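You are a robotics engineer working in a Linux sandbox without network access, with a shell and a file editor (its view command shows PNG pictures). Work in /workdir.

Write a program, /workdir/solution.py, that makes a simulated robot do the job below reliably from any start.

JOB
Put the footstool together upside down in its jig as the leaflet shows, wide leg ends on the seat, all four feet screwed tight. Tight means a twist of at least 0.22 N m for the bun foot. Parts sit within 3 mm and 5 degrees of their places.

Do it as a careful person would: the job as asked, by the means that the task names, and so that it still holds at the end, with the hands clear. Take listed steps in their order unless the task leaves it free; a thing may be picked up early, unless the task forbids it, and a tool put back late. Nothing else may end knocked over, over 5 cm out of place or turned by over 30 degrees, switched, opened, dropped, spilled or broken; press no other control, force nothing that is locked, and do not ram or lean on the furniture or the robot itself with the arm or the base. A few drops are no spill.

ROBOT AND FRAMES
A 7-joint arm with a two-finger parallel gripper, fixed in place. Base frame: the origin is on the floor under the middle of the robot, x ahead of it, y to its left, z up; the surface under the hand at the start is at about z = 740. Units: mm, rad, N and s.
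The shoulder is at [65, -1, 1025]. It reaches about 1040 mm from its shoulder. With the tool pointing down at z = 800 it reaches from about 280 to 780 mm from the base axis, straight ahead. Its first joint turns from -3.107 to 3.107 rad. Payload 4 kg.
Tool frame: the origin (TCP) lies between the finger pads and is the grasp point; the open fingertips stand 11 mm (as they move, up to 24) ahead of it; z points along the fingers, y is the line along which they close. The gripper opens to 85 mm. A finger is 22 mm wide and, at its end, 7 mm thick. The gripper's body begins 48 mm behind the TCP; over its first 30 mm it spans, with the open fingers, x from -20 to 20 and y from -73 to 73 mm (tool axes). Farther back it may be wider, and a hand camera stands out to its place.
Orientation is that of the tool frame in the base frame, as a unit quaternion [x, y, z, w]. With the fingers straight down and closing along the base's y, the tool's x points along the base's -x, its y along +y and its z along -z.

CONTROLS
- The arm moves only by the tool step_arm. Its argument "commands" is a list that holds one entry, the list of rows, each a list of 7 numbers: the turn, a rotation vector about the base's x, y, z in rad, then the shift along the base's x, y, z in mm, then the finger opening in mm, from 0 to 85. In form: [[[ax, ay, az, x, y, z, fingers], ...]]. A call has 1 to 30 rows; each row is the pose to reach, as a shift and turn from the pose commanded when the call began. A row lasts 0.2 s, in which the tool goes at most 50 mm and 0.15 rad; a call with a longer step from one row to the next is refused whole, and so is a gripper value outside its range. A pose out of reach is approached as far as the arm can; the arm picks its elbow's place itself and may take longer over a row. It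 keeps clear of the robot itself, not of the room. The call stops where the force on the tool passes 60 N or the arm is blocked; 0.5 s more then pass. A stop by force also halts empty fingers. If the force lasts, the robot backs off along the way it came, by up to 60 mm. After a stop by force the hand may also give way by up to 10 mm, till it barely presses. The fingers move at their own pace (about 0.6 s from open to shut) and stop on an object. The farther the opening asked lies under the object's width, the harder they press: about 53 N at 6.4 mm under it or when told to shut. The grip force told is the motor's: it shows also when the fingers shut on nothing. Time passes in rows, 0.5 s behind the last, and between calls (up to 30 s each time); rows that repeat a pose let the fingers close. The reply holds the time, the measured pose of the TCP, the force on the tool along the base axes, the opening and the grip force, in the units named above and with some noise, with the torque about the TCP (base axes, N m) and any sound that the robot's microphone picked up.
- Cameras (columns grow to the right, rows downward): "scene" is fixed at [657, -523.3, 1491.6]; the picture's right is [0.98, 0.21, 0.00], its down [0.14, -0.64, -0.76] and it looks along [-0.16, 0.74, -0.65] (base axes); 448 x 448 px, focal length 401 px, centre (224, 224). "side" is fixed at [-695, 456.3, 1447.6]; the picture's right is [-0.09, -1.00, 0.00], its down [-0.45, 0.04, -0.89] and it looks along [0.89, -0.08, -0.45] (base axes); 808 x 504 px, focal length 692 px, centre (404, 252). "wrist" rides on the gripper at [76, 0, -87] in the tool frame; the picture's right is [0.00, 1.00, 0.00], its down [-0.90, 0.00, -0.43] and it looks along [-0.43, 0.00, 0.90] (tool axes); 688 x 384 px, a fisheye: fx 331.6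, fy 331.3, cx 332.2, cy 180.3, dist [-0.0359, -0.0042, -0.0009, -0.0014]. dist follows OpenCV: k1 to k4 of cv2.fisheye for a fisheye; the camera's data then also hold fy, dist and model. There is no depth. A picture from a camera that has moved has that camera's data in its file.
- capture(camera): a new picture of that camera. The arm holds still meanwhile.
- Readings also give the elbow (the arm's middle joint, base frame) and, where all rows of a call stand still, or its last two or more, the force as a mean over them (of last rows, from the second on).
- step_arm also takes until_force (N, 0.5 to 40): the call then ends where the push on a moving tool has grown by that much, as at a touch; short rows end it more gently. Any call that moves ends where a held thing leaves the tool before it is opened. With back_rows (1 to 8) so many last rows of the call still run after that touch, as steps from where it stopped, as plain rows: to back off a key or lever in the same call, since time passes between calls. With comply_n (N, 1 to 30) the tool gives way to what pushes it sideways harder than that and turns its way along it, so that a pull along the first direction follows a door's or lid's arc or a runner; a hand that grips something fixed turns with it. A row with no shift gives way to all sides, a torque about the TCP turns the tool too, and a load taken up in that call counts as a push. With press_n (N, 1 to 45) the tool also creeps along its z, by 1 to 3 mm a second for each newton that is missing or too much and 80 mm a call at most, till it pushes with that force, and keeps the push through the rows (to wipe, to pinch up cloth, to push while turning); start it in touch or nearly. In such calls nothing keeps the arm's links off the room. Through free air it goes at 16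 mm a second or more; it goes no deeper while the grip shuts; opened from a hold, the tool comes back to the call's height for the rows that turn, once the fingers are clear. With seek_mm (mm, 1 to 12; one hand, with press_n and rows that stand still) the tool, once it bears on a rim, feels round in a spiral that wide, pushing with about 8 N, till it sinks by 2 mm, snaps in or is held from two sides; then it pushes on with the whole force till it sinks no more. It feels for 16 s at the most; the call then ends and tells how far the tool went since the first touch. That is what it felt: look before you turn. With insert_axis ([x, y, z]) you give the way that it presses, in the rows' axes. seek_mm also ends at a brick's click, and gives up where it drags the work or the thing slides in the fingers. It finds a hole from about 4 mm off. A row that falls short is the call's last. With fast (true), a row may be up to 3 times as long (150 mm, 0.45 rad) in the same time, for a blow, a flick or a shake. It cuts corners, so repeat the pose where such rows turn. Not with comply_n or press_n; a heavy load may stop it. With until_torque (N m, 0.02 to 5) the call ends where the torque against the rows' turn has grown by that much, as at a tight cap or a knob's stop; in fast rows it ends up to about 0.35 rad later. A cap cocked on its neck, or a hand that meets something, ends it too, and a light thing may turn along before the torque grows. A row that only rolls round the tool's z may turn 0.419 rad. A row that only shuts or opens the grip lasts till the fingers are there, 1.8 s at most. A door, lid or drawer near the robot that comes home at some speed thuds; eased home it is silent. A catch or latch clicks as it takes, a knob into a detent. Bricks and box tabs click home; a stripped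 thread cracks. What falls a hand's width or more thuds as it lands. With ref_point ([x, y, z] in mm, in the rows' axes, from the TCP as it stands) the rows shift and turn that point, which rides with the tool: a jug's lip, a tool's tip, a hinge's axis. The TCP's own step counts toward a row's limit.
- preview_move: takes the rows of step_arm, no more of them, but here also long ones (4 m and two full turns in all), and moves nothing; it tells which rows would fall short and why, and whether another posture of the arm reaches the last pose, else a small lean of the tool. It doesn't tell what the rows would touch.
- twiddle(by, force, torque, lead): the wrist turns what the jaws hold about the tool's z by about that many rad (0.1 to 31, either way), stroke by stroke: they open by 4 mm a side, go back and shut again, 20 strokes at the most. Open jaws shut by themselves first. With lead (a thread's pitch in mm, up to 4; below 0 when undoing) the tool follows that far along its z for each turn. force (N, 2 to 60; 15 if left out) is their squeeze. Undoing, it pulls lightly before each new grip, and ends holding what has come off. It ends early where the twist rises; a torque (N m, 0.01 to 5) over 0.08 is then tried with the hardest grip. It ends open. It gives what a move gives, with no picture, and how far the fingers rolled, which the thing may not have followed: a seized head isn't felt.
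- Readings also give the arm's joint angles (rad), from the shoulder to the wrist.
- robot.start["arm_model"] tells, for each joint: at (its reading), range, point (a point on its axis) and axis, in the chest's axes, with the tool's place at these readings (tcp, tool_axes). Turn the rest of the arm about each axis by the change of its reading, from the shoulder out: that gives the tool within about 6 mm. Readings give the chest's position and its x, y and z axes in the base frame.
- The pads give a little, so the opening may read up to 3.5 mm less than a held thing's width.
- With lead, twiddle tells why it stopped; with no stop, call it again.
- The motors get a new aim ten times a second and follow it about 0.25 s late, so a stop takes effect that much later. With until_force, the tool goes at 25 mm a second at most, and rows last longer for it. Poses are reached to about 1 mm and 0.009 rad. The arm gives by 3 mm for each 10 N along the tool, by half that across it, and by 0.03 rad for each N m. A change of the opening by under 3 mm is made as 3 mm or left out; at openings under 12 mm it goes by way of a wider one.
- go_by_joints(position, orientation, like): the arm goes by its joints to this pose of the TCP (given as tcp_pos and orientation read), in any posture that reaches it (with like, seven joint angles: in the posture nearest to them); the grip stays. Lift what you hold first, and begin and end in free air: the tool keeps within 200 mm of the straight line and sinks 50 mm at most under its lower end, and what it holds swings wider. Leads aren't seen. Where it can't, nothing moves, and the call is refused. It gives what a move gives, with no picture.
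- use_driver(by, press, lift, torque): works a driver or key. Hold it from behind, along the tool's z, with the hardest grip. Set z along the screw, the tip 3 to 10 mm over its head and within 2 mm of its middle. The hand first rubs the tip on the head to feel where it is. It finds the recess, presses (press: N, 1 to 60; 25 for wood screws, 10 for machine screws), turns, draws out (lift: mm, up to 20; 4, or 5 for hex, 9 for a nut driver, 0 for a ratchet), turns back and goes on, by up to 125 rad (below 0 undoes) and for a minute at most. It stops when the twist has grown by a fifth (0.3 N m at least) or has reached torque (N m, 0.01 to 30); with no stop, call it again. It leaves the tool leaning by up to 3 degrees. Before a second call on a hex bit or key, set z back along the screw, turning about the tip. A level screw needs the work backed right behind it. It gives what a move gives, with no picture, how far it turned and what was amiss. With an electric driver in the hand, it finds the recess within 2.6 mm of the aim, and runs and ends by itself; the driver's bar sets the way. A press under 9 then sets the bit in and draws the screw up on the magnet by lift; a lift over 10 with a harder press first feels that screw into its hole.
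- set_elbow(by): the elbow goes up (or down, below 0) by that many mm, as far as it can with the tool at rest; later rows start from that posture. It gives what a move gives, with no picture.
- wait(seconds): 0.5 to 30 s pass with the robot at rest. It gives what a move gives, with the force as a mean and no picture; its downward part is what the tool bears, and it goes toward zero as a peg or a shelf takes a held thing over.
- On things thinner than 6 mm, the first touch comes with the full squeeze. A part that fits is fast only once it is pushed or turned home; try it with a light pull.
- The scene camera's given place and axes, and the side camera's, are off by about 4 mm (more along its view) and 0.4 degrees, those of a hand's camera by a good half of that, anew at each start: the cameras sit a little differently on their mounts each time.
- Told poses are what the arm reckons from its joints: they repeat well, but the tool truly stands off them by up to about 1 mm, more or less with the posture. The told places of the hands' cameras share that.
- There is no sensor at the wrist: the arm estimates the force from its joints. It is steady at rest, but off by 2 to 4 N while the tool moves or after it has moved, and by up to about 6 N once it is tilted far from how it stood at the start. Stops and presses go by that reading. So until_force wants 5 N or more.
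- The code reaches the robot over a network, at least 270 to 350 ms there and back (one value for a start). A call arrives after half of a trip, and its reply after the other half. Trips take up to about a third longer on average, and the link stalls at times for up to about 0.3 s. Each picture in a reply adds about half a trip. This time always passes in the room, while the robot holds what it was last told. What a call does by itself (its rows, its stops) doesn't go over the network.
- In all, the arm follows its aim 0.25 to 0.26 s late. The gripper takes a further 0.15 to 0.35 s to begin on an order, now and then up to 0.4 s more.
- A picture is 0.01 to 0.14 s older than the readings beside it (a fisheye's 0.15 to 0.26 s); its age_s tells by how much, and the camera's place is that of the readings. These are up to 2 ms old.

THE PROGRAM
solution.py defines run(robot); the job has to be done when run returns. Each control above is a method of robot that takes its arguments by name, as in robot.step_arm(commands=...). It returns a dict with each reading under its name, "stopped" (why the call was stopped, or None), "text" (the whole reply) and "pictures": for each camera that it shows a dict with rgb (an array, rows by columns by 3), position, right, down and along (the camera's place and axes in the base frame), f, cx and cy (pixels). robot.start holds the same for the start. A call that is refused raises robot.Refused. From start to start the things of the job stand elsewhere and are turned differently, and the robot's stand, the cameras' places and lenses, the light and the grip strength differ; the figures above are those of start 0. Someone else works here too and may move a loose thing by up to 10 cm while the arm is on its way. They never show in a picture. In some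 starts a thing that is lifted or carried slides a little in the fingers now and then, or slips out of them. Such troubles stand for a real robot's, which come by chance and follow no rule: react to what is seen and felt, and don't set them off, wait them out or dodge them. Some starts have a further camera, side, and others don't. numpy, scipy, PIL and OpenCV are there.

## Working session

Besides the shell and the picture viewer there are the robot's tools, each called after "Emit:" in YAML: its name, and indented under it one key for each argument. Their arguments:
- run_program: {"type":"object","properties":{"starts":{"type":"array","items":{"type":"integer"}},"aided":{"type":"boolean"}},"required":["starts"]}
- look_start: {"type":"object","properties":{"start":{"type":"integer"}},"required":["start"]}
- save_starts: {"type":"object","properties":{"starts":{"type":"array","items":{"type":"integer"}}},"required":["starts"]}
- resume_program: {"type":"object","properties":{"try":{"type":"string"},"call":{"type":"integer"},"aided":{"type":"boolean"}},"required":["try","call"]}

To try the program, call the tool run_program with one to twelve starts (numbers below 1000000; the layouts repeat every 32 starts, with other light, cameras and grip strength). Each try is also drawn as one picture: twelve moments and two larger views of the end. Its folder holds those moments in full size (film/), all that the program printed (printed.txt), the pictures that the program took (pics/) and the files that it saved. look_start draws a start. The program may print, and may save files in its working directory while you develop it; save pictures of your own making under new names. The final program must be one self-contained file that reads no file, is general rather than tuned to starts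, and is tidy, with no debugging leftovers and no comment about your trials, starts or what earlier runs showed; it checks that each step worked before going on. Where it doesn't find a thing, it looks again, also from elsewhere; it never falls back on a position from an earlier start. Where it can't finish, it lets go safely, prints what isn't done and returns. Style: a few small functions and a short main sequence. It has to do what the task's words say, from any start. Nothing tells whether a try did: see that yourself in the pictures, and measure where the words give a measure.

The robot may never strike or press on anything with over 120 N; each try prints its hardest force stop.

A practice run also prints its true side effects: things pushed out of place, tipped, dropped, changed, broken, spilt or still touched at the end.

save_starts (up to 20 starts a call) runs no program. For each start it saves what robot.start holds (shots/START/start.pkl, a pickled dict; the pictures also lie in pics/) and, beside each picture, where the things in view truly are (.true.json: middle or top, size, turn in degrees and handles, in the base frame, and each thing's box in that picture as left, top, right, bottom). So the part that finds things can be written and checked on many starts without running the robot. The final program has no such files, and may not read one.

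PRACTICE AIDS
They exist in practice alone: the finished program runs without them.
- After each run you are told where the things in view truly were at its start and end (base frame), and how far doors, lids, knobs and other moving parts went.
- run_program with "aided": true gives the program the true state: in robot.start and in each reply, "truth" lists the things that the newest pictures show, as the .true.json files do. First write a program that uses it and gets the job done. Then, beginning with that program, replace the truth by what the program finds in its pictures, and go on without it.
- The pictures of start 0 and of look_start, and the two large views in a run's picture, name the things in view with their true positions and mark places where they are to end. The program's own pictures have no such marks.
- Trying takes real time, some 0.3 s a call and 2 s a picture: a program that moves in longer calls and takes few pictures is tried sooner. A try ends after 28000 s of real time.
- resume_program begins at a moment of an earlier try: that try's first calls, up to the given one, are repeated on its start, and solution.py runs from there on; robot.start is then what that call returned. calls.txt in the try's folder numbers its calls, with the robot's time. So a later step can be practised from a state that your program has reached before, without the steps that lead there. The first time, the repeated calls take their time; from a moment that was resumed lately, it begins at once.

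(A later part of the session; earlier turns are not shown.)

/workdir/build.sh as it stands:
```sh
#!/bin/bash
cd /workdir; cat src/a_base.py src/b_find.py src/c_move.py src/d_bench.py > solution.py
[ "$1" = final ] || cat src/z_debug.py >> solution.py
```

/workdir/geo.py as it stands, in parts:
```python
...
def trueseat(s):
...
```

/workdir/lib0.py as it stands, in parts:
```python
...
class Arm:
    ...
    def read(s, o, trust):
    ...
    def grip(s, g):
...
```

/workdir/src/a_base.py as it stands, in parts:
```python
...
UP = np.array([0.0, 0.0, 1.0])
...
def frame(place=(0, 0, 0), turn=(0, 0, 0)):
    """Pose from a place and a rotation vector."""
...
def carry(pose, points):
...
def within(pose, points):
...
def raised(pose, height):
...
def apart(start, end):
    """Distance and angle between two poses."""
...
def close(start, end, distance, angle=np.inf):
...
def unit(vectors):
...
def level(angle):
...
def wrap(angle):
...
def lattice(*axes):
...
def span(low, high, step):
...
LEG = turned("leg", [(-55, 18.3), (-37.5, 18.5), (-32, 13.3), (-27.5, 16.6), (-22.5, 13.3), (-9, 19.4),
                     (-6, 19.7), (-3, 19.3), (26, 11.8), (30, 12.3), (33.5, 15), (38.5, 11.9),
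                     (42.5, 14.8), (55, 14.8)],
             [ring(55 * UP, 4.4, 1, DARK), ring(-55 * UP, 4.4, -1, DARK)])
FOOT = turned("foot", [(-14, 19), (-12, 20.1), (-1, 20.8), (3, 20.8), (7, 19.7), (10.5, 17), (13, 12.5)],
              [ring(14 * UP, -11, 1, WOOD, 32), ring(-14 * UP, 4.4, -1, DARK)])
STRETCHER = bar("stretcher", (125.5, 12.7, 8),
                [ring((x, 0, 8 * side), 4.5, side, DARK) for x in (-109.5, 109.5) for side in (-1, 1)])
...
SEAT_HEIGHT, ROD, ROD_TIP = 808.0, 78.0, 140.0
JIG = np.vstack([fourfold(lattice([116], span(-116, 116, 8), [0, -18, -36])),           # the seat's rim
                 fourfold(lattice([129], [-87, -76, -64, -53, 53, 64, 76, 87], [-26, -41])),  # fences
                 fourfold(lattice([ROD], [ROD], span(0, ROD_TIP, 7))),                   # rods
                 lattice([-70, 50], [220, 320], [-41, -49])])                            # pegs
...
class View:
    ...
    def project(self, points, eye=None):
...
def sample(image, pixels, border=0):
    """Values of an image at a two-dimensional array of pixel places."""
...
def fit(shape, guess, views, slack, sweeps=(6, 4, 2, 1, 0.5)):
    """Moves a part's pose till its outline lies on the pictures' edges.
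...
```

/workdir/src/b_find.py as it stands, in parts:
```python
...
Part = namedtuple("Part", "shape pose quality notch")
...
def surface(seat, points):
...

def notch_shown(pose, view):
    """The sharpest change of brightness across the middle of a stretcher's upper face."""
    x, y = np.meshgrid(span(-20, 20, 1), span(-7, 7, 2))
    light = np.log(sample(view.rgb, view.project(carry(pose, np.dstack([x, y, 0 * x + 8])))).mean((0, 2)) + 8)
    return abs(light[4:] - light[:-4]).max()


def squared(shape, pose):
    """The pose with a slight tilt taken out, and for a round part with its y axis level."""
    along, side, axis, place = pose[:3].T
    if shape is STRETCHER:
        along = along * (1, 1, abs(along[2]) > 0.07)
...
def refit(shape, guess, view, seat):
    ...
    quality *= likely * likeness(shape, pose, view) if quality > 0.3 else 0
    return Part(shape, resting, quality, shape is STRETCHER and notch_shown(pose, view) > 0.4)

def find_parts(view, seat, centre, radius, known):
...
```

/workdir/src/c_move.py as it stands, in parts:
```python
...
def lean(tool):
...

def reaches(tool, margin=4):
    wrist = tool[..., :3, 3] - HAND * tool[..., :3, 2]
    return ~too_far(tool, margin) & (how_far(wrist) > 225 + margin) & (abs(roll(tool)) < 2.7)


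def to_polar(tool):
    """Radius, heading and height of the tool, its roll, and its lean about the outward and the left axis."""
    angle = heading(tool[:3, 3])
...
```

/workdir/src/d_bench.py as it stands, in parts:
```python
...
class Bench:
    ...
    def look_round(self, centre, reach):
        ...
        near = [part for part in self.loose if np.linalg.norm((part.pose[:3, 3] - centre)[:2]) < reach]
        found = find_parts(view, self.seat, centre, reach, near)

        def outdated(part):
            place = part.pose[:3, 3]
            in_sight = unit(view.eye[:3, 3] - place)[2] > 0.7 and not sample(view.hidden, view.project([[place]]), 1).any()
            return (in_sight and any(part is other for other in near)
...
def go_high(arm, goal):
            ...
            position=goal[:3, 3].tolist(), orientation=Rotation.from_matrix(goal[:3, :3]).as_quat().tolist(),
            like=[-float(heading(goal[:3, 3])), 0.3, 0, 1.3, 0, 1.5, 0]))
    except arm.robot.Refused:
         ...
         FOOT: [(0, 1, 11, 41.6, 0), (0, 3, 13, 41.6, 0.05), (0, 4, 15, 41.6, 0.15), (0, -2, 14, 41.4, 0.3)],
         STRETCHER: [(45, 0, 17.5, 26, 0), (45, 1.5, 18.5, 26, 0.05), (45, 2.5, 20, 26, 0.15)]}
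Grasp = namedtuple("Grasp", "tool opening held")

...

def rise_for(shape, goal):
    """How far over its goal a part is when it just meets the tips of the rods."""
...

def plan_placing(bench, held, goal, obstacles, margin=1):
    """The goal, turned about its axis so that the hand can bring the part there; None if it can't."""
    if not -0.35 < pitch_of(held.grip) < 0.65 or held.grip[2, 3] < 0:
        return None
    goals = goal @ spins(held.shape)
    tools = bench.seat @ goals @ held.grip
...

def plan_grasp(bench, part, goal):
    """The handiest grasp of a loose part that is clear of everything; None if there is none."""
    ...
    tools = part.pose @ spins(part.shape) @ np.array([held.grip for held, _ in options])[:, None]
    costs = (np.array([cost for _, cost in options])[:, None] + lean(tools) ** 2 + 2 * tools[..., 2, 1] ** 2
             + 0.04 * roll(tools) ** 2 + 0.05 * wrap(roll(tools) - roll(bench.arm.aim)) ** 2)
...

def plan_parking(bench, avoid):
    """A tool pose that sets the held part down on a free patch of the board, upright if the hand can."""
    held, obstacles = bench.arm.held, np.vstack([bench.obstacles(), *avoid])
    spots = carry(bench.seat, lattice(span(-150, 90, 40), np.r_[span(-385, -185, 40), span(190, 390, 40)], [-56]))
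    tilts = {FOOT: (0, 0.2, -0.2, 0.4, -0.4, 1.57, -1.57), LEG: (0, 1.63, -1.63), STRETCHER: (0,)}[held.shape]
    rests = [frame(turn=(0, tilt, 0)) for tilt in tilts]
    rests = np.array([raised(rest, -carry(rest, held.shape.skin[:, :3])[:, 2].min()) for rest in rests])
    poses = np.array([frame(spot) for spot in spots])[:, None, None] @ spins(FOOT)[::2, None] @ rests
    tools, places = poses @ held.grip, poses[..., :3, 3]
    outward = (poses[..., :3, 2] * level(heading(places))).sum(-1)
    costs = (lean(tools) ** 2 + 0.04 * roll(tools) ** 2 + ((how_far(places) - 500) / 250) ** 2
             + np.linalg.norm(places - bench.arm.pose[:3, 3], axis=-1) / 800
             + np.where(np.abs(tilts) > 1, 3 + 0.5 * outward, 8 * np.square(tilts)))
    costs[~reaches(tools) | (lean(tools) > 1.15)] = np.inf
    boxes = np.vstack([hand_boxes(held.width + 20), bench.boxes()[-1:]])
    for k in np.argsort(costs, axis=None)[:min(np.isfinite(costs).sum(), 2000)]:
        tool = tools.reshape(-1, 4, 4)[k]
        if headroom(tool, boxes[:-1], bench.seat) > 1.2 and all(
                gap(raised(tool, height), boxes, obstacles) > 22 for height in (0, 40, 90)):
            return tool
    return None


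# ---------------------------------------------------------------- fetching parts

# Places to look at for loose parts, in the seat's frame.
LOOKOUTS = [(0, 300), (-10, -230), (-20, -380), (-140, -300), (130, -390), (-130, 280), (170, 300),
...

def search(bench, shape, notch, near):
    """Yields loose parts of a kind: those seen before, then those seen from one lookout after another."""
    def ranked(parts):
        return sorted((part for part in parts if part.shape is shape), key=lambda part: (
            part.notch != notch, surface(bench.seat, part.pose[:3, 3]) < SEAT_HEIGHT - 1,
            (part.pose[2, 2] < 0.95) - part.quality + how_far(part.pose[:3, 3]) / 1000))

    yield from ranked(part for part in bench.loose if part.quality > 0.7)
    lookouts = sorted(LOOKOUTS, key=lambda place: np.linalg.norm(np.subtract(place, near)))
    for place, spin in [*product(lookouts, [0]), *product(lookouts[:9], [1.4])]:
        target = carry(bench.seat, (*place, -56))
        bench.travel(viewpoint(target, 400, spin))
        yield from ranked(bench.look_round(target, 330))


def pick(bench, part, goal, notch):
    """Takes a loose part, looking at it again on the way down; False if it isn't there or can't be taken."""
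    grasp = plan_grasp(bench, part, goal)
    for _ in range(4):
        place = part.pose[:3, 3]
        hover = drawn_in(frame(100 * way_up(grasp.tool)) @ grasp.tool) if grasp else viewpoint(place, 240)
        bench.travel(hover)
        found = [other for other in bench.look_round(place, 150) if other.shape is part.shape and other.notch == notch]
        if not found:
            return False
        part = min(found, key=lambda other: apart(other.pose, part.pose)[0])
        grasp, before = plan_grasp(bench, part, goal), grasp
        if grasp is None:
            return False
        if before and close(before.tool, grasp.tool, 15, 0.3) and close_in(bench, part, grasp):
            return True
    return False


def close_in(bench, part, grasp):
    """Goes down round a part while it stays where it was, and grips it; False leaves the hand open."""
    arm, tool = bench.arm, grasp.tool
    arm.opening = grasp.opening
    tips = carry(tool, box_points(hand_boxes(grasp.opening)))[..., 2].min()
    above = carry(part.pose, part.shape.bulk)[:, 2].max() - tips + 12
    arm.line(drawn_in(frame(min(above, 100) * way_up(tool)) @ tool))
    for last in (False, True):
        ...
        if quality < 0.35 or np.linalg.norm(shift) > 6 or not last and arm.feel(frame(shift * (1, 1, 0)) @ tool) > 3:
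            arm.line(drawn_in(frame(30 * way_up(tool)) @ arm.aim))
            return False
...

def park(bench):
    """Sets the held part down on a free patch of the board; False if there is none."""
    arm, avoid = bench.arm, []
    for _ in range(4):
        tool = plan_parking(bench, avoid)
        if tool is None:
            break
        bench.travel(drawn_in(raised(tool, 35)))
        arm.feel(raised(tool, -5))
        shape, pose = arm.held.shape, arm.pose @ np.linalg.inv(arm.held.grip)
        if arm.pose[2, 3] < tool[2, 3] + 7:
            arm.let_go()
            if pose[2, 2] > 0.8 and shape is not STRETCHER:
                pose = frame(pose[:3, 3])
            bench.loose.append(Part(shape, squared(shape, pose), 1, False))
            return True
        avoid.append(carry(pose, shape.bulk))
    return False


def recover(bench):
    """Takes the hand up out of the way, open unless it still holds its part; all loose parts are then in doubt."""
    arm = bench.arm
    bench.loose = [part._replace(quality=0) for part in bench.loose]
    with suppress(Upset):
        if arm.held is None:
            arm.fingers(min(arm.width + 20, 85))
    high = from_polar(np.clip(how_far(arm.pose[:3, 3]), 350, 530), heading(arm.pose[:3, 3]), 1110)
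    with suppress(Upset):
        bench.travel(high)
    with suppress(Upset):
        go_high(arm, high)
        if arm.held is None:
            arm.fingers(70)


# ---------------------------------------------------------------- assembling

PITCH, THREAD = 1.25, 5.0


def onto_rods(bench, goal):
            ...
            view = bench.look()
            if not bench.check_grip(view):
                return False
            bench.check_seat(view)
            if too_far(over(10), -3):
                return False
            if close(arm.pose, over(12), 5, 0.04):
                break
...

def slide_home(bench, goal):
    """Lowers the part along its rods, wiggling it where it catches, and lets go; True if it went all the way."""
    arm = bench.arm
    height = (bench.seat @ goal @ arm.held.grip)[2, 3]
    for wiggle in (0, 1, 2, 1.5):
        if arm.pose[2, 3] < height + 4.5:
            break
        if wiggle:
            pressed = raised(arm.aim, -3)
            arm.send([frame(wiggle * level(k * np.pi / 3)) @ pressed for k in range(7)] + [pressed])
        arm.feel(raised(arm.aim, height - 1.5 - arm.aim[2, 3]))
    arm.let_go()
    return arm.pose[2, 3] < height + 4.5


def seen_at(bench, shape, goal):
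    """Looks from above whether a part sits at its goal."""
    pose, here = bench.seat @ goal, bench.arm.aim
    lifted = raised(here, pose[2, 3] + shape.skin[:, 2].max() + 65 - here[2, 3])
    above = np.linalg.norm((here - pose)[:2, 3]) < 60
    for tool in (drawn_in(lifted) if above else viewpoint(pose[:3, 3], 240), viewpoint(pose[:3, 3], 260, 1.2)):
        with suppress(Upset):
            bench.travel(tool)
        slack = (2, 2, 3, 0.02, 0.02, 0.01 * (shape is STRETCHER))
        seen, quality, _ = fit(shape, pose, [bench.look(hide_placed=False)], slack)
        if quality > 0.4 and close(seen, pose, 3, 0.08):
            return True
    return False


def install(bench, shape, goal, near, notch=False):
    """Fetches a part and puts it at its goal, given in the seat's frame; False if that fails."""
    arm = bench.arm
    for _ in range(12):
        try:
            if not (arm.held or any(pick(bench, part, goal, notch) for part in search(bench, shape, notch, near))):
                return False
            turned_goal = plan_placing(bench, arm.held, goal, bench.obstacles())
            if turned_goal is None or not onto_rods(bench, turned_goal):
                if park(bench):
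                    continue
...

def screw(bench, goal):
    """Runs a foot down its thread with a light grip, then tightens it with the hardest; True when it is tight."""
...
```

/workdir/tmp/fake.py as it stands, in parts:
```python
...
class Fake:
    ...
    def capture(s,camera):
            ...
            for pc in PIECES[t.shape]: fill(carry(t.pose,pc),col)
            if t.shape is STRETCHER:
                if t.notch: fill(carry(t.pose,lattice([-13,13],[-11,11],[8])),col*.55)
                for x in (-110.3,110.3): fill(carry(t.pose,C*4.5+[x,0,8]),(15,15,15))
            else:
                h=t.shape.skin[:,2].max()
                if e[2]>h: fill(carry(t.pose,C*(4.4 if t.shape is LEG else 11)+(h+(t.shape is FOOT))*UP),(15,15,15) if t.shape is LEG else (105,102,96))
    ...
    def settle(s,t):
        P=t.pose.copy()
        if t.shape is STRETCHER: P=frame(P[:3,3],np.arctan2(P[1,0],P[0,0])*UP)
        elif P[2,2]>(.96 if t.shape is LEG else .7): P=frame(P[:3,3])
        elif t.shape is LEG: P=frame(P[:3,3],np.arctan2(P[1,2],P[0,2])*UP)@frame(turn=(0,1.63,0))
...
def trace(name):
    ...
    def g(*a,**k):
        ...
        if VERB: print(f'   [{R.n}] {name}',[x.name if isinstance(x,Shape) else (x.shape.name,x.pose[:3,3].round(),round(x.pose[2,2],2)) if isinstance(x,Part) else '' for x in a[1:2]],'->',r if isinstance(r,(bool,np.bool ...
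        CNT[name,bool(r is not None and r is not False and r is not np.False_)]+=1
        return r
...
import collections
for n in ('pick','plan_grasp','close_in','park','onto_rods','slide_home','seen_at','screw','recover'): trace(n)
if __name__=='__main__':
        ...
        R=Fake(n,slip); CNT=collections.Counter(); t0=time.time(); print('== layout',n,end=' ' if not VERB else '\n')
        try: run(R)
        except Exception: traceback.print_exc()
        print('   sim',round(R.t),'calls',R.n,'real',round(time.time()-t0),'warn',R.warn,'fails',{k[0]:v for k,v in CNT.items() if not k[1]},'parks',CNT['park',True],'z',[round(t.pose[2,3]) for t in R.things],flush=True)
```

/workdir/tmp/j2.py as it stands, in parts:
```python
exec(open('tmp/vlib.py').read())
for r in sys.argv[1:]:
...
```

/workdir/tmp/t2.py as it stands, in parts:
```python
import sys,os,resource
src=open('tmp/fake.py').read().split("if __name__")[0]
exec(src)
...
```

```bash
cd /workdir && export OMP_NUM_THREADS=1; cp -r src src_v2pre; python3 - <<'E'
exec(open('tmp/ed.py').read())
# notch
cut(B,'def notch_shown(pose, view):','def squared','''def notch_shown(pose, view):
    """Has a stretcher's upper face a step in brightness near its middle? None if the picture can't tell."""
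    x, y = np.meshgrid(span(-20, 20, 1), span(-7, 7, 2))
    pixels = view.project(carry(pose, np.dstack([x, y, 0 * x + 8])))
    if sample(view.hidden, pixels, 1).any() or not close(pose, view.eye, 300):
        return None
    light = np.log(sample(view.rgb, pixels).mean((0, 2)) + 8)
    return bool(abs(light[4:] - light[:-4]).max() > 0.36)


''')
sub(B,'shape is STRETCHER and notch_shown(pose, view) > 0.4)','shape is STRETCHER and notch_shown(pose, view))')
# reach
cut(C,'def reaches(tool, margin=4):','def to_polar','''def reaches(tool, margin=4):
    wrist = tool[..., :3, 3] - HAND * tool[..., :3, 2]
    cramped = (how_far(wrist) < 225 + margin) | (np.linalg.norm(wrist - SHOULDER, axis=-1) < 265 + margin)
    return ~too_far(tool, margin) & ~cramped & (abs(roll(tool)) < 2.7)


''')
sub(D,"like=[-float(heading(goal[:3, 3])), 0.3, 0, 1.3, 0, 1.5, 0]","like=[float(heading(goal[:3, 3])), 0.3, 0, 1.3, 0, 1.5, 0]")
sub(D,"         STRETCHER: [(45, 0, 17.5, 26, 0), (45, 1.5, 18.5, 26, 0.05), (45, 2.5, 20, 26, 0.15)]}",
"""         STRETCHER: [(x, z, depth, 26, abs(z) / 20 + abs(x - 45) / 300) for x in range(-105, 106, 30)
                     for z, depth in ((0, 17.5), (2.5, 20), (4, 22), (-4, 22))]}""")
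sub(D,'''def plan_placing(bench, held, goal, obstacles, margin=1):
    """The goal, turned about its axis so that the hand can bring the part there; None if it can't."""
    if not -0.35 < pitch_of(held.grip) < 0.65 or held.grip[2, 3] < 0:
        return None
''','''def held_well(held):
    """Is the part held from above, with a hole in the camera's sight?"""
    x, _, z = held.grip[:3, 3]
    return -0.35 < pitch_of(held.grip) < 0.65 and z > 0 and (held.shape is not STRETCHER or 25 < x < 70)


def plan_placing(bench, held, goal, obstacles, margin=1):
    """The goal, turned about its axis so that the hand can bring the part there; None if it can't."""
    if not held_well(held):
        return None
''')
cut(D,'def plan_grasp(bench, part, goal):','    costs = (np.array([cost for','''def plan_grasp(bench, part, goal, notch):
    """The handiest grasp of a loose part that is clear of everything; None if there is none."""
    if part.notch is None:
        return None
    pose = part.pose @ frame(turn=(np.pi * (part.notch != notch), 0, 0))
    options = [(Held(part.shape, frame((x, 0, z), (0, -pitch, 0)) @ DOWNWARD @ frame(-depth * UP), width),
                cost + (pitch - 0.04) ** 2)
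               for x, z, depth, width, cost in HOLDS[part.shape] for pitch in np.arange(-17, 18) * 0.15]
    tools = pose @ spins(part.shape) @ np.array([held.grip for held, _ in options])[:, None]
''')
sub(D,"STRETCHER: (0,)}[held.shape]","STRETCHER: (0, 1.05, -1.05)}[held.shape]")
cut(D,'def search(bench, shape, notch, near):','def close_in','''def search(bench, shape, notch, near):
    """Yields loose parts of a kind: those seen before, then those seen from one lookout after another."""
    def ranked(parts):
        return sorted((part for part in parts if part.shape is shape), key=lambda part: (
            part.notch == (not notch), surface(bench.seat, part.pose[:3, 3]) < SEAT_HEIGHT - 1,
            (part.pose[2, 2] < 0.95) - part.quality + how_far(part.pose[:3, 3]) / 1000))

    yield from ranked(part for part in bench.loose if part.quality > 0.7)
    lookouts = sorted(LOOKOUTS, key=lambda place: np.linalg.norm(np.subtract(place, near)))
    for place, spin in [*product(lookouts, [0]), *product(lookouts[:9], [1.4])]:
        target = carry(bench.seat, (*place, -56))
        bench.travel(viewpoint(target, 400, spin))
        yield from ranked(bench.look_round(target, 330))


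def pick(bench, part, goal, notch, either_side):
    """Takes a loose part, looking at it again on the way down; False if it isn't there or can't be taken."""
    grasp = plan_grasp(bench, part, goal, notch)
    for attempt in range(5):
        place = part.pose[:3, 3]
        bench.travel(backed_off(grasp.tool, 100) if grasp else viewpoint(place, 240, 0.6 * attempt))
        found = [other for other in bench.look_round(place, 150)
                 if other.shape is part.shape and (either_side or other.notch in (notch, None))]
        if not found:
            return False
        part = min(found, key=lambda other: apart(other.pose, part.pose)[0] + 100 * (other.notch != notch))
        grasp, before = plan_grasp(bench, part, goal, notch), grasp
        if grasp is None and part.notch is not None:
            return False
        if grasp and before and close(before.tool, grasp.tool, 15, 0.3) and close_in(bench, part, grasp):
            return True
    return False


def fetch(bench, shape, goal, near, notch):
    """Takes a part of a kind; a stretcher that lies the wrong way up only if there is no other."""
    turns = bench.arm.reply["joint angles"]
    if turns[1] < -0.2 or abs(turns[4]) > 1.5 or turns[5] < -1.2:
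        withdraw(bench)
    return any(pick(bench, part, goal, notch, either_side)
               for either_side in (False, True) for part in search(bench, shape, notch, near))


''')
sub(D,'''def rise_for(shape, goal):''','''def backed_off(tool, distance):
    return drawn_in(frame(distance * way_up(tool)) @ tool)


def rise_for(shape, goal):''')
sub(D,"    arm.line(drawn_in(frame(min(above, 100) * way_up(tool)) @ tool))","    arm.line(backed_off(tool, min(above, 100)))")
sub(D,"            arm.line(drawn_in(frame(30 * way_up(tool)) @ arm.aim))","            arm.line(backed_off(arm.aim, 30))")
sub(D,'''        found = find_parts(view, self.seat, centre, reach, near)
''','''        found = find_parts(view, self.seat, centre, reach, near)
        for k, old in product(range(len(found)), near):
            if found[k].notch is None and old.shape is STRETCHER and close(old.pose, found[k].pose, 15):
                found[k] = found[k]._replace(notch=old.notch)
''')
cut(D,'def park(bench):','# ---------------------------------------------------------------- assembling','''def park(bench):
    """Sets the held part down on a free patch of the board, where a slanting one rights itself."""
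    arm, avoid = bench.arm, []
    for _ in range(4):
        tool = plan_parking(bench, avoid)
        if tool is None:
            return
        bench.travel(drawn_in(raised(tool, 35)))
        arm.feel(raised(tool, -5))
        shape, pose = arm.held.shape, arm.pose @ np.linalg.inv(arm.held.grip)
        if arm.pose[2, 3] < tool[2, 3] + 7:
            arm.let_go()
            if shape is FOOT and pose[2, 2] > 0.8:
                pose = frame(pose[:3, 3])
            bench.loose.append(Part(shape, squared(shape, pose), 1, None if shape is STRETCHER else False))
            return
        avoid.append(carry(pose, shape.bulk))


def withdraw(bench):
    """Takes the hand up out of the way, and the arm into its usual posture."""
    place = bench.arm.pose[:3, 3]
    high = from_polar(np.clip(how_far(place), 350, 530), heading(place), 1110)
    with suppress(Upset):
        bench.travel(high)
    with suppress(Upset):
        go_high(bench.arm, high)


def recover(bench):
    """Withdraws the hand, open unless it still holds its part; all loose parts are then in doubt."""
    arm = bench.arm
    bench.loose = [part._replace(quality=0) for part in bench.loose]
    with suppress(Upset):
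        if arm.held is None:
            arm.fingers(min(arm.width + 20, 85))
    withdraw(bench)
    with suppress(Upset):
        if arm.held is None:
            arm.fingers(70)


''')
sub(D,'''            if not bench.check_grip(view):
                return False
            bench.check_seat(view)
            if too_far(over(10), -3):
                return False
''','''            if not bench.check_grip(view) or not held_well(arm.held) or too_far(over(10), -3):
                return False
            bench.check_seat(view)
''')
cut(D,'def slide_home(bench, goal):','def screw(bench, goal):','''def slide_home(bench, goal):
    """Lowers the part along its rods, wiggling it where it catches, and lets go; takes it off again if it sticks."""
    arm = bench.arm
    top, height = arm.aim, (bench.seat @ goal @ arm.held.grip)[2, 3]
    for wiggle in (0, 1, 2, 1.5):
        if wiggle:
            pressed = raised(arm.aim, -3)
            arm.send([frame(wiggle * level(k * np.pi / 3)) @ pressed for k in range(7)] + [pressed])
        if arm.pose[2, 3] > height + 4.5:
            arm.feel(raised(arm.aim, height - 1.5 - arm.aim[2, 3]))
        if arm.pose[2, 3] < height + 4.5:
            arm.let_go()
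            return True
    arm.line(raised(top, 20))
    return False


def put_on(bench, goal):
    """Puts the held part at its goal, or sets it down for a new grip; True in the first case."""
    turned_goal = plan_placing(bench, bench.arm.held, goal, bench.obstacles())
    if turned_goal is not None and onto_rods(bench, turned_goal) and slide_home(bench, turned_goal):
        return True
    park(bench)
    if turned_goal is not None:
        raise Upset("the part didn't go onto its rod")
    return False


def seen_at(bench, shape, goal):
    """Looks from above whether a part sits at its goal."""
    pose, here = bench.seat @ goal, bench.arm.aim
    lifted = raised(here, pose[2, 3] + shape.skin[:, 2].max() + 65 - here[2, 3])
    above = np.linalg.norm((here - pose)[:2, 3]) < 60
    for tool in (drawn_in(lifted) if above else viewpoint(pose[:3, 3], 240), viewpoint(pose[:3, 3], 260, 1.2)):
        with suppress(Upset):
            bench.travel(tool)
        slack = (2, 2, 3, 0.02, 0.02, 0.01 * (shape is STRETCHER))
        seen, quality, _ = fit(shape, pose, [bench.look(hide_placed=False)], slack)
        if quality > 0.4 and close(seen, pose, 3, 0.08):
            return True
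    return False


def install(bench, shape, goal, near, notch=False):
    """Fetches a part and puts it at its goal, given in the seat's frame; False if that fails."""
    for _ in range(14):
        try:
            if not (bench.arm.held or fetch(bench, shape, goal, near, notch)):
                return False
            there = put_on(bench, goal)
        except Upset:
            recover(bench)
            there, near = not bench.arm.held and seen_at(bench, shape, goal), (0, 0)
        if there:
            bench.placed.append((shape, goal))
            return True
    return False


''')
E
cat > tmp/pl.py <<'E'
"""planning-level test of the regrasp loop"""
exec(open('tmp/vlib.py').read())
import collections
rng=np.random.default_rng(int(sys.argv[2]) if len(sys.argv)>2 else 0)
class FA: pass
def mk(n):
    b=Bench.__new__(Bench); b.arm=FA(); c,yaw=trueseat(n); b.seat=frame([*c,808],yaw*UP); b.placed=[]; b.loose=[]
    lf=lattice((178, 200, 222, 244), span(-130, 190, 18), span(-60, 160, 18)); b.leaflet=carry(b.seat, lf + np.outer(lf[:, 2] + 68, (0.35, 0, 0)))
    b.arm.aim=b.arm.pose=from_polar(500,heading(b.seat[:3,3]),1000); b.arm.held=None; b.arm.width=60
    return b
kind=sys.argv[1]; sh={'l':LEG,'f':FOOT,'s':STRETCHER}[kind[0]]
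res=collections.Counter(); t0=time.time()
for it in range(int(sys.argv[3]) if len(sys.argv)>3 else 60):
    n=int(rng.integers(32)); b=mk(n); rods=lattice((ROD,-ROD),(-ROD,ROD))
    if sh is not LEG: b.placed=[(LEG,frame((*r,55))) for r in rods]
    if sh is FOOT: b.placed+=[(STRETCHER,frame(118*UP,a*UP)) for a in (-np.pi/4,np.pi/4)]
    goal=frame((*rods[rng.integers(4)],55 if sh is LEG else 145)) if sh is not STRETCHER else frame(118*UP,rng.choice([-1,1])*np.pi/4*UP)
    while True:
        x=rng.uniform(-180,120); y=rng.uniform(140,410)*(1 if sh is LEG else -1); a=rng.uniform(0,6.283)
        tilt={'ly':1.63,'lu':np.pi,'fs':1.57,'fu':np.pi,'s0':0,'su':0}[kind]
        P=frame(carry(b.seat,(x,y,-56)),a*UP)@frame(turn=(0,tilt,0)); P[2,3]+=752-carry(P,sh.skin[:,:3])[:,2].min()
        W=within(b.seat,carry(P,sh.bulk))
        if np.linalg.norm(carry(P,sh.bulk)[:,None]-carry(b.seat,JIG),axis=2).min()>10 and abs(W[:,0]+30).max()<180 and abs(W[:,1]).max()<440 and abs(W[:,:2]).max(1).min()>125: break
    part=Part(sh,squared(sh,P),1,kind=='su'); log=[]
    for k in range(7):
        b.loose=[part]; b.arm.held=None
        g=plan_grasp(b,part,goal,False)
        if g is None: out='nograsp'; break
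        b.loose=[]; b.arm.held=g.held; b.arm.aim=b.arm.pose=g.tool; b.arm.width=g.held.width
        log.append(f'G(r{how_far(g.tool[:3,3]):.0f} p{pitch_of(g.held.grip):.2f} l{lean(g.tool):.2f} ro{roll(g.tool):.1f} x{g.held.grip[0,3]:.0f} z{g.held.grip[2,3]:.0f})')
        if plan_placing(b,g.held,goal,b.obstacles()) is not None: out=k; break
        T=plan_parking(b,[])
        if T is None: out='nopark'; break
        b.arm.aim=b.arm.pose=T; P=T@np.linalg.inv(g.held.grip)
        log.append(f'P({within(b.seat,P[:3,3])[:2].round()} up{P[2,2]:.2f} l{lean(T):.2f} ro{roll(T):.1f})')
        if sh is STRETCHER:
            low=carry(P,[[-125,0,0],[125,0,0]]); low=low[np.argsort(low[:,2])]; d=unit((low[1]-low[0])*(1,1,0))
            P=frame((*(low[0]+125*d)[:2],760),np.arctan2(d[1],d[0])*UP)
        elif P[2,2]>.8: P=frame((*P[:2,3],752-sh.skin[:,2].min()))
        part=Part(sh,squared(sh,P),1,False)
    else: out='loop'
    res[out]+=1
    if not isinstance(out,int) or out>2 or 'v' in sys.argv: print(n,round(x),round(y),round(wrap(a-heading(carry(b.seat,(x,y,0)))),1),out,*log[:7])
print(kind,dict(res),round(time.time()-t0))
E
./build.sh final; (python3 tmp/pl.py ly 0 80; python3 tmp/pl.py lu 0 40; python3 tmp/pl.py su 0 40) > tmp/o1.txt 2>&1 & (python3 tmp/pl.py fs 0 60; python3 tmp/pl.py fu 0 40; python3 tmp/pl.py s0 0 60) > tmp/o2.txt 2>&1; wait; cut -c1-330 tmp/o1.txt tmp/o2.txt
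```

```text
12 -143 321 2.9 loop G(r414 p-1.20 l0.43 ro-0.3 x12 z50) P([-150.  350.] up-0.06 l0.43 ro-0.2) G(r419 p-1.20 l0.43 ro-0.2 x12 z50) P([-150.  350.] up-0.06 l0.43 ro-0.2) G(r419 p-1.20 l0.43 ro-0.2 x12 z50) P([-150.  350.] up-0.06 l0.43 ro-0.2) G(r419 p-1.20 l0.43 ro-0.2 x12 z50)
10 -135 262 -2.8 loop G(r385 p-1.20 l0.43 ro0.4 x12 z50) P([-150.  310.] up-0.06 l0.43 ro-0.0) G(r403 p-1.20 l0.43 ro-0.0 x12 z50) P([-150.  310.] up-0.06 l0.43 ro-0.0) G(r403 p-1.20 l0.43 ro-0.0 x12 z50) P([-150.  310.] up-0.06 l0.43 ro-0.0) G(r403 p-1.20 l0.43 ro-0.0 x12 z50)
31 -138 321 -3.1 loop G(r332 p-1.50 l0.13 ro0.1 x13 z46) P([-110.  390.] up-0.06 l0.13 ro0.2) G(r477 p-0.90 l0.73 ro0.2 x8 z-40) P([-70. 390.] up-0.06 l0.73 ro0.2) G(r423 p-1.20 l0.43 ro0.2 x12 z50) P([-70. 390.] up-0.06 l0.43 ro-0.3) G(r424 p-1.20 l0.43 ro-0.3 x12 z50)
6 -51 254 2.6 loop G(r390 p-1.20 l0.43 ro-0.6 x12 z50) P([-70. 390.] up-0.06 l0.43 ro-0.3) G(r424 p-1.20 l0.43 ro-0.3 x12 z50) P([-70. 390.] up-0.06 l0.43 ro-0.3) G(r424 p-1.20 l0.43 ro-0.3 x12 z50) P([-70. 390.] up-0.06 l0.43 ro-0.3) G(r424 p-1.20 l0.43 ro-0.3 x12 z50)
9 -134 299 -2.7 loop G(r416 p-1.20 l0.43 ro0.4 x9 z-42) P([-110.  390.] up-0.06 l0.43 ro0.1) G(r413 p-1.20 l0.43 ro0.2 x12 z50) P([-110.  390.] up-0.06 l0.43 ro0.2) G(r413 p-1.20 l0.43 ro0.2 x12 z50) P([-110.  390.] up-0.06 l0.43 ro0.2) G(r413 p-1.20 l0.43 ro0.2 x12 z50)
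7 -168 192 -1.5 loop G(r384 p-1.05 l0.58 ro1.5 x9 z-41) P([-150.  350.] up-0.06 l0.58 ro0.1) G(r433 p-1.20 l0.43 ro0.1 x12 z50) P([-150.  350.] up-0.06 l0.43 ro0.1) G(r433 p-1.20 l0.43 ro0.1 x12 z50) P([-150.  350.] up-0.06 l0.43 ro0.1) G(r433 p-1.20 l0.43 ro0.1 x12 z50)
27 -155 227 -1.8 loop G(r376 p-1.05 l0.58 ro1.3 x9 z-41) P([-110.  350.] up-0.06 l0.58 ro0.1) G(r424 p-1.20 l0.43 ro0.1 x12 z50) P([-110.  350.] up-0.06 l0.43 ro0.1) G(r424 p-1.20 l0.43 ro0.1 x12 z50) P([-110.  350.] up-0.06 l0.43 ro0.1) G(r424 p-1.20 l0.43 ro0.1 x12 z50)
ly {1: 49, 'loop': 7, 2: 24} 6
lu {2: 40} 4
27 39 -287 -0.6 nopark G(r673 p-2.10 l1.04 ro-0.5 x-86 z-15)
11 33 -264 3.0 nopark G(r741 p-2.25 l0.89 ro-0.1 x-88 z-18)
13 94 -269 -1.1 nopark G(r711 p-2.25 l0.89 ro-1.0 x-88 z-18)
9 68 -284 -0.6 nopark G(r637 p-2.10 l1.04 ro-0.5 x-86 z-15)
7 -8 -246 -0.3 nopark G(r553 p2.55 l0.59 ro-0.3 x33 z-22)
24 -103 -160 -0.2 nopark G(r444 p2.40 l0.74 ro-0.2 x-30 z-20)
10 67 -246 2.6 nopark G(r633 p-2.25 l0.89 ro-0.5 x-58 z-18)
10 -128 -298 -0.3 nopark G(r526 p-2.10 l1.04 ro-0.3 x-86 z-15)
18 21 -283 -0.3 nopark G(r639 p-2.10 l1.04 ro-0.2 x-86 z-15)
14 -7 -292 -0.5 nopark G(r673 p-2.10 l1.04 ro-0.4 x-86 z-15)
su {'nopark': 10, 1: 30} 5
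fs {1: 57, 2: 3} 3
fu {2: 40} 4
s0 {0: 60} 3
```

```bash
cd /workdir && export OMP_NUM_THREADS=1; python3 - <<'E'
exec(open('tmp/ed.py').read())
cut(D,'def plan_parking(bench, avoid):','# ---------------------------------------------------------------- fetching','''def plan_parking(bench, avoid):
    """A tool pose that sets the held part down on a free patch of the board, as nearly upright as the hand can.

    A part that has to lie is put farther out with its top towards the robot, where the hand can lean to it.
    """
    held, obstacles = bench.arm.held, np.vstack([bench.obstacles(), *avoid])
    spots = carry(bench.seat, lattice(span(-150, 90, 40), np.r_[span(-385, -185, 40), span(190, 390, 40)], [-56]))
    tilts = np.outer(TILTS[held.shape], (1, -1)).ravel()[1:]
    rests = [frame(turn=(0, tilt, 0)) for tilt in tilts]
    rests = np.array([raised(rest, -carry(rest, held.shape.skin[:, :3])[:, 2].min()) for rest in rests])
    poses = np.array([frame(spot) for spot in spots])[:, None, None] @ spins(FOOT)[:, None] @ rests
    tools, places, lying = poses @ held.grip, poses[..., :3, 3], abs(tilts) > 1.5
    outward = (poses[..., :3, 2] * level(heading(places))).sum(-1)
    costs = (lean(tools) ** 2 + 0.04 * roll(tools) ** 2 + ((how_far(places) - 500 - 130 * lying) / 200) ** 2
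             + np.linalg.norm(places - bench.arm.pose[:3, 3], axis=-1) / 800 + 3 * abs(tilts) + outward * lying)
    costs[~reaches(tools) | (lean(tools) > 1.2)] = np.inf
    boxes = np.vstack([hand_boxes(held.width + 20), bench.boxes()[-1:]])
    for k in np.argsort(costs, axis=None)[:min(np.isfinite(costs).sum(), 4000)]:
        tool = tools.reshape(-1, 4, 4)[k]
        if headroom(tool, boxes[:-1], bench.seat) > 0 and all(
                gap(raised(tool, height), boxes, obstacles) > 22 for height in (0, 40, 90)):
            return tool
    return None


''')
sub(D,'Grasp = namedtuple(','''# The tilts at which a part may be set down.
TILTS = {LEG: (0, 1.63, np.pi), FOOT: (0, 0.2, 0.4, 1.57, np.pi), STRETCHER: (0, 1.05, 1.35, np.pi)}
Grasp = namedtuple(''')
sub('tmp/pl.py',"        if sh is STRETCHER:\n","        nt=sh is STRETCHER and P[2,2]<0\n        if sh is STRETCHER:\n")
sub('tmp/pl.py',"    part=Part(sh,squared(sh,P),1,False)\n    else","    part=Part(sh,squared(sh,P),1,nt)\n    else")
E
./build.sh final; (python3 tmp/pl.py ly 0 200; python3 tmp/pl.py lu 0 60; python3 tmp/pl.py su 0 100) > tmp/o1.txt 2>&1 & (python3 tmp/pl.py fs 0 200; python3 tmp/pl.py fu 0 60; python3 tmp/pl.py s0 0 100) > tmp/o2.txt 2>&1; wait; cut -c1-330 tmp/o1.txt tmp/o2.txt
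```

```text
ly {1: 136, 2: 64} 17
lu {2: 60} 6
su {1: 100} 14
fs {1: 191, 2: 9} 10
fu {2: 60} 6
s0 {0: 100} 6
```

```bash
cd /workdir && export OMP_NUM_THREADS=1; for k in ly su fu; do python3 tmp/pl.py $k 1 14 v | cut -c1-260; done
```

```text
15 -86 254 -2.2 1 G(r480 p-1.05 l0.58 ro1.0 x15 z53) P([-110.  270.] up1.00 l1.05 ro1.4) G(r493 p0.15 l0.15 ro0.8 x-1 z49)
8 -19 229 -2.3 2 G(r486 p-1.05 l0.58 ro0.8 x9 z-41) P([ 90. 390.] up-0.06 l0.58 ro0.1) G(r558 p-0.90 l0.73 ro0.1 x10 z53) P([-30. 350.] up1.00 l0.90 ro-1.0) G(r486 p0.00 l0.00 ro-0.5 x0 z49)
3 -119 211 -2.6 2 G(r319 p-1.50 l0.13 ro0.7 x13 z46) P([ 50. 390.] up-0.06 l0.13 ro0.1) G(r522 p-0.75 l0.88 ro0.1 x9 z55) P([ 10. 350.] up1.00 l0.75 ro0.9) G(r523 p0.00 l0.00 ro0.5 x0 z49)
1 -34 405 -0.9 1 G(r493 p0.90 l0.73 ro-0.8 x-10 z53) P([ 10. 390.] up1.00 l0.90 ro0.5) G(r485 p0.00 l0.00 ro0.3 x0 z49)
2 76 300 0.6 2 G(r688 p1.50 l0.13 ro0.6 x-10 z-45) P([ 50. 270.] up-0.06 l0.13 ro2.6) G(r646 p0.90 l0.73 ro2.6 x-10 z53) P([-110.  270.] up1.00 l0.90 ro-0.1) G(r538 p0.30 l0.30 ro0.0 x-1 z49)
11 -27 278 -2.7 1 G(r477 p-0.75 l0.88 ro0.5 x9 z55) P([-70. 270.] up1.00 l0.75 ro-0.6) G(r483 p0.00 l0.00 ro-0.3 x0 z49)
1 -123 357 0.5 1 G(r406 p0.90 l0.73 ro0.5 x-10 z53) P([ 10. 390.] up1.00 l0.90 ro0.5) G(r485 p0.00 l0.00 ro0.3 x0 z49)
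15 77 373 -2.0 2 G(r721 p-0.75 l0.88 ro1.1 x7 z-39) P([ 10. 390.] up-0.06 l0.88 ro0.0) G(r598 p-0.75 l0.88 ro0.0 x9 z55) P([-110.  350.] up1.00 l0.75 ro0.8) G(r527 p0.15 l0.15 ro0.5 x-1 z49)
9 -115 313 -2.0 1 G(r382 p-1.05 l0.58 ro1.3 x11 z51) P([-30. 350.] up1.00 l1.05 ro1.1) G(r489 p0.00 l0.00 ro0.5 x0 z49)
31 -135 270 -1.8 1 G(r350 p-1.20 l0.43 ro1.5 x12 z50) P([-30. 190.] up1.00 l1.20 ro1.2) G(r441 p0.00 l0.00 ro0.5 x0 z49)
25 96 363 -2.0 1 G(r629 p-0.90 l0.73 ro1.2 x10 z53) P([ 10. 270.] up1.00 l0.90 ro1.1) G(r531 p0.00 l0.00 ro0.5 x0 z49)
2 -106 347 0.1 2 G(r622 p1.35 l0.28 ro0.1 x-13 z48) P([-70. 390.] up-0.06 l0.28 ro2.6) G(r579 p0.90 l0.73 ro2.6 x-10 z53) P([-150.  350.] up1.00 l0.90 ro0.0) G(r535 p0.30 l0.30 ro0.0 x-1 z49)
27 -101 254 -0.7 1 G(r471 p0.90 l0.73 ro-0.6 x-13 z56) P([-30. 270.] up1.00 l0.90 ro-0.5) G(r495 p0.00 l0.00 ro-0.3 x0 z49)
11 -51 374 2.6 1 G(r500 p-0.75 l0.88 ro-0.6 x9 z55) P([-110.  350.] up1.00 l0.75 ro0.5) G(r485 p0.00 l0.00 ro0.3 x0 z49)
ly {1: 9, 2: 5} 1
15 -57 -288 0.0 1 G(r570 p-2.10 l1.04 ro0.0 x64 z-15) P([-150. -225.] up0.50 l1.05 ro-1.6) G(r517 p0.00 l0.00 ro-1.5 x45 z18)
27 -18 -215 0.7 1 G(r470 p-2.10 l1.04 ro0.8 x64 z-15) P([ -70. -265.] up0.50 l1.05 ro-1.4) G(r524 p0.00 l0.00 ro-1.2 x45 z18)
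10 -25 -171 -2.8 nograsp
14 -21 -264 0.3 1 G(r506 p-2.10 l1.04 ro0.3 x64 z-15) P([-110. -265.] up0.50 l1.05 ro-1.2) G(r539 p0.00 l0.00 ro-1.1 x45 z18)
14 25 -353 1.1 1 G(r637 p-2.10 l1.04 ro1.2 x64 z-15) P([-110. -305.] up0.50 l1.05 ro1.3) G(r564 p0.00 l0.00 ro1.2 x45 z18)
17 -115 -313 -1.2 1 G(r560 p2.25 l0.89 ro-1.1 x-62 z-18) P([-150. -305.] up0.50 l1.20 ro0.7) G(r490 p0.00 l0.00 ro0.6 x45 z18)
31 -135 -270 -0.6 1 G(r549 p-2.10 l1.04 ro-0.5 x-26 z-15) P([-150. -265.] up0.50 l1.05 ro1.2) G(r564 p0.00 l0.00 ro1.0 x45 z18)
25 -85 -327 1.1 1 G(r502 p-2.10 l1.04 ro1.2 x64 z-15) P([-150. -345.] up0.50 l1.05 ro-1.1) G(r544 p0.00 l0.00 ro-1.0 x45 z18)
17 -148 -311 2.5 1 G(r507 p-2.10 l1.04 ro-0.6 x4 z-15) P([-150. -305.] up0.50 l1.05 ro1.1) G(r557 p0.00 l0.00 ro1.0 x45 z18)
0 16 -256 -1.1 1 G(r723 p-2.25 l0.89 ro-1.0 x-88 z-18) P([-150. -225.] up0.22 l0.90 ro0.9) G(r620 p0.00 l0.00 ro0.7 x45 z18)
10 -67 -254 -2.3 1 G(r426 p-2.10 l1.04 ro0.9 x64 z-15) P([ -70. -305.] up0.50 l1.05 ro-1.1) G(r543 p0.00 l0.00 ro-1.0 x45 z18)
18 -70 -261 3.1 1 G(r530 p-2.10 l1.04 ro-0.0 x-56 z-15) P([ -70. -305.] up0.50 l1.05 ro-1.0) G(r575 p0.00 l0.00 ro-0.8 x45 z18)
4 -119 -217 2.8 1 G(r437 p2.40 l0.74 ro-0.3 x-30 z-20) P([ -70. -265.] up0.22 l1.05 ro0.6) G(r433 p0.00 l0.00 ro0.6 x45 z18)
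22 -91 -348 -3.1 1 G(r538 p-2.10 l1.04 ro0.0 x4 z-15) P([-110. -305.] up0.50 l1.05 ro1.1) G(r555 p0.00 l0.00 ro1.0 x45 z18)
su {1: 13, 'nograsp': 1} 2
15 105 -179 -0.7 2 G(r715 p-2.10 l1.04 ro0.8 x12 z-9) P([-110. -225.] up0.00 l0.53 ro0.1) G(r545 p-0.75 l0.82 ro0.1 x7 z9) P([-150. -185.] up1.00 l0.75 ro-0.5) G(r499 p0.00 l0.00 ro-0.3 x0 z12)
7 -53 -363 2.5 2 G(r601 p-2.10 l1.04 ro0.0 x12 z-9) P([-110. -345.] up0.00 l0.53 ro-0.0) G(r550 p-0.75 l0.82 ro-0.0 x7 z9) P([-150. -305.] up1.00 l0.75 ro0.5) G(r502 p0.00 l0.00 ro0.3 x0 z12)
20 -172 -343 -2.7 2 G(r511 p-2.10 l1.04 ro-0.3 x12 z-9) P([-150. -345.] up0.00 l0.53 ro-0.1) G(r527 p-0.75 l0.82 ro-0.1 x7 z9) P([-150. -305.] up1.00 l0.75 ro-0.4) G(r505 p0.00 l0.00 ro-0.3 x0 z12)
26 57 -222 2.4 2 G(r553 p-2.10 l1.04 ro0.3 x12 z-9) P([  50. -225.] up0.00 l0.53 ro-0.1) G(r554 p-1.05 l0.52 ro-0.1 x10 z6) P([ -70. -345.] up0.98 l0.85 ro-0.9) G(r519 p0.00 l0.00 ro-0.5 x0 z12)
31 -59 -195 1.5 2 G(r519 p-2.10 l1.04 ro0.8 x12 z-9) P([ -30. -185.] up0.00 l0.53 ro0.1) G(r533 p-1.05 l0.58 ro0.1 x13 z11) P([ -70. -185.] up0.98 l0.85 ro-0.9) G(r512 p0.00 l0.00 ro-0.5 x0 z12)
0 -96 -271 -0.3 2 G(r580 p-2.10 l1.04 ro0.0 x12 z-9) P([-110. -225.] up0.00 l0.53 ro0.1) G(r545 p-0.75 l0.82 ro0.1 x7 z9) P([-150. -185.] up1.00 l0.75 ro-0.5) G(r499 p0.00 l0.00 ro-0.3 x0 z12)
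23 37 -286 1.6 2 G(r757 p-2.10 l1.04 ro0.0 x12 z-9) P([-150. -185.] up0.00 l0.53 ro0.2) G(r551 p-0.75 l0.82 ro0.2 x7 z9) P([-150. -185.] up1.00 l0.75 ro-0.8) G(r560 p0.00 l0.00 ro-0.5 x0 z12)
23 111 -279 0.5 2 G(r812 p-2.10 l1.04 ro0.3 x12 z-9) P([-150. -185.] up0.00 l0.53 ro0.2) G(r551 p-0.75 l0.82 ro0.2 x7 z9) P([-150. -185.] up1.00 l0.75 ro-0.8) G(r558 p0.15 l0.15 ro-0.5 x-2 z12)
13 53 -306 -0.7 2 G(r640 p-2.10 l1.04 ro0.0 x12 z-9) P([ -70. -305.] up0.00 l0.53 ro-0.0) G(r549 p-0.75 l0.82 ro-0.0 x7 z9) P([-110. -265.] up1.00 l0.75 ro0.5) G(r502 p0.00 l0.00 ro0.3 x0 z12)
13 -21 -264 0.3 2 G(r556 p-2.10 l1.04 ro0.0 x12 z-9) P([ -30. -265.] up0.00 l0.53 ro-0.4) G(r556 p-1.05 l0.52 ro-0.4 x10 z6) P([-150. -305.] up0.98 l0.85 ro-1.5) G(r505 p0.00 l0.00 ro-0.8 x0 z12)
14 76 -300 1.5 2 G(r655 p-2.10 l1.04 ro0.0 x12 z-9) P([ -70. -305.] up0.00 l0.53 ro-0.0) G(r549 p-0.75 l0.82 ro-0.0 x7 z9) P([-110. -265.] up1.00 l0.75 ro0.5) G(r502 p0.00 l0.00 ro0.3 x0 z12)
11 -27 -278 -1.7 2 G(r600 p-2.10 l1.04 ro0.0 x12 z-9) P([ -30. -185.] up0.00 l0.53 ro-0.0) G(r547 p-1.05 l0.58 ro-0.0 x13 z11) P([ -70. -185.] up0.98 l0.85 ro-1.0) G(r524 p0.00 l0.00 ro-0.5 x0 z12)
1 66 -324 -0.6 2 G(r639 p-2.10 l1.04 ro0.0 x12 z-9) P([ -30. -305.] up0.00 l0.53 ro-0.4) G(r564 p-0.90 l0.67 ro-0.4 x9 z8) P([-150. -305.] up1.00 l0.90 ro-1.3) G(r502 p0.00 l0.00 ro-0.8 x0 z12)
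27 61 -192 0.1 2 G(r565 p-2.10 l1.04 ro0.5 x12 z-9) P([  50. -185.] up0.00 l0.53 ro-0.4) G(r559 p-1.20 l0.37 ro-0.4 x10 z5) P([  10. -185.] up0.92 l0.80 ro-0.9) G(r527 p0.00 l0.00 ro-0.5 x0 z12)
fu {2: 14} 2
```

```bash
cd /workdir && export OMP_NUM_THREADS=1; python3 - <<'E'
exec(open('tmp/ed.py').read())
sub(D,"    spots = carry(bench.seat, lattice(span(-150, 90, 40), np.r_[span(-385, -185, 40), span(190, 390, 40)], [-56]))\n",
"""    room = 40 if held.shape is STRETCHER else 120
    spots = carry(bench.seat, lattice(span(-30 - room, -30 + room, 40), np.outer(span(185, 385, 40), (1, -1)), [-56]))
""")
sub(D,"for pitch in np.arange(-17, 18) * 0.15]","for pitch in np.arange(-20, 22) * 0.15]")
F='tmp/fake.py'
sub(F,"        if t.shape is STRETCHER: P=frame(P[:3,3],np.arctan2(P[1,0],P[0,0])*UP)\n","""        if t.shape is STRETCHER:
            if P[2,2]<0: t.notch=not t.notch
            low=carry(P,[[-125,0,0],[125,0,0]]); low=low[np.argsort(low[:,2])]; d=unit((low[1]-low[0])*(1,1,0))
            P=frame((*(low[0]+125*d)[:2],P[2,3]),np.arctan2(d[1],d[0])*UP)
""")
sub(F,"                if t.notch: fill(carry(t.pose,lattice([-13,13],[-11,11],[8])),col*.55)","                if t.notch==(e[2]>0): fill(carry(t.pose,lattice([-13,13],[-11,11],[8*np.sign(e[2])])),col*.55)")
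sub(F,"fill(carry(t.pose,C*4.5+[x,0,8]),(15,15,15))","fill(carry(t.pose,C*4.5+[x,0,8*np.sign(e[2])]),(15,15,15))")
sub(F,"        try: run(R)\n","""        if 'flip' in sys.argv:
            for t in R.things: t.notch=t.shape is STRETCHER and n%2==1
        try: run(R)
""")
sub(F,"'z',[round(t.pose[2,3]) for t in R.things]","'z',[round(t.pose[2,3]) for t in R.things],[t.notch for t in R.things if t.shape is STRETCHER]")
sub(F,"'seen_at','screw','recover'): trace(n)","'seen_at','screw','recover','withdraw'): trace(n)")
sub(F,"CNT[name,bool(r is not None and r is not False and r is not np.False_)]+=1","CNT[name,bool(name in('park','recover','withdraw') or r is not None and r is not False and r is not np.False_)]+=1")
E
./build.sh final; python3 tmp/pl.py su 1 200 | cut -c1-300;  (python3 tmp/fake.py 0 6 23 > tmp/o1.txt 2>&1 &  python3 tmp/fake.py 4 5 flip > tmp/o2.txt 2>&1; wait); cut -c1-600 tmp/o1.txt tmp/o2.txt
```

```text
23 89 -279 1.9 nograsp
su {1: 198, 2: 1, 'nograsp': 1} 29
Still running in the background as job /tmp/bash_jobs.1000/0eb701f82090 (pid 5501).
```

```bash
cd /workdir && cut -c1-600 tmp/o1.txt tmp/o2.txt; ps aux | grep fake | head
```

```text
== layout 0 The footstool is assembled and its feet are tight.
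   sim 544 calls 256 real 45 warn [] fails {'plan_grasp': 1} parks 1 z [863, 863, 863, 863, 926, 926, 948, 948, 948, 948] [True, False]
== layout 6 The footstool is assembled and its feet are tight.
   sim 574 calls 273 real 40 warn [] fails {'plan_grasp': 1} parks 2 z [863, 863, 863, 863, 926, 926, 948, 948, 948, 948] [True, False]
== layout 23 The footstool is assembled and its feet are tight.
   sim 534 calls 252 real 43 warn [] fails {'plan_grasp': 1} parks 1 z [863, 863, 863, 863, 926, 926, 948, 948, 948, 948] [True, False]
== layout 4 Not done: laying the stretchers on the legs, and what follows it.
   sim 944 calls 537 real 442 warn [(53, 'held touches jig'), (331, 'held touches stretcher')] fails {'plan_grasp': 22, 'pick': 72, 'close_in': 12} parks 2 z [863, 863, 863, 863, 926, 760, 766, 766, 760, 766] [True, True]
== layout 5 The footstool is assembled and its feet are tight.
   sim 694 calls 339 real 151 warn [(202, 'held touches foot')] fails {'plan_grasp': 4, 'pick': 17} parks 1 z [863, 863, 863, 863, 926, 926, 948, 948, 948, 948] [True, False]
agent     5535  0.0  0.0   4320  2636 ?        S    13:42   0:00 grep fake
```

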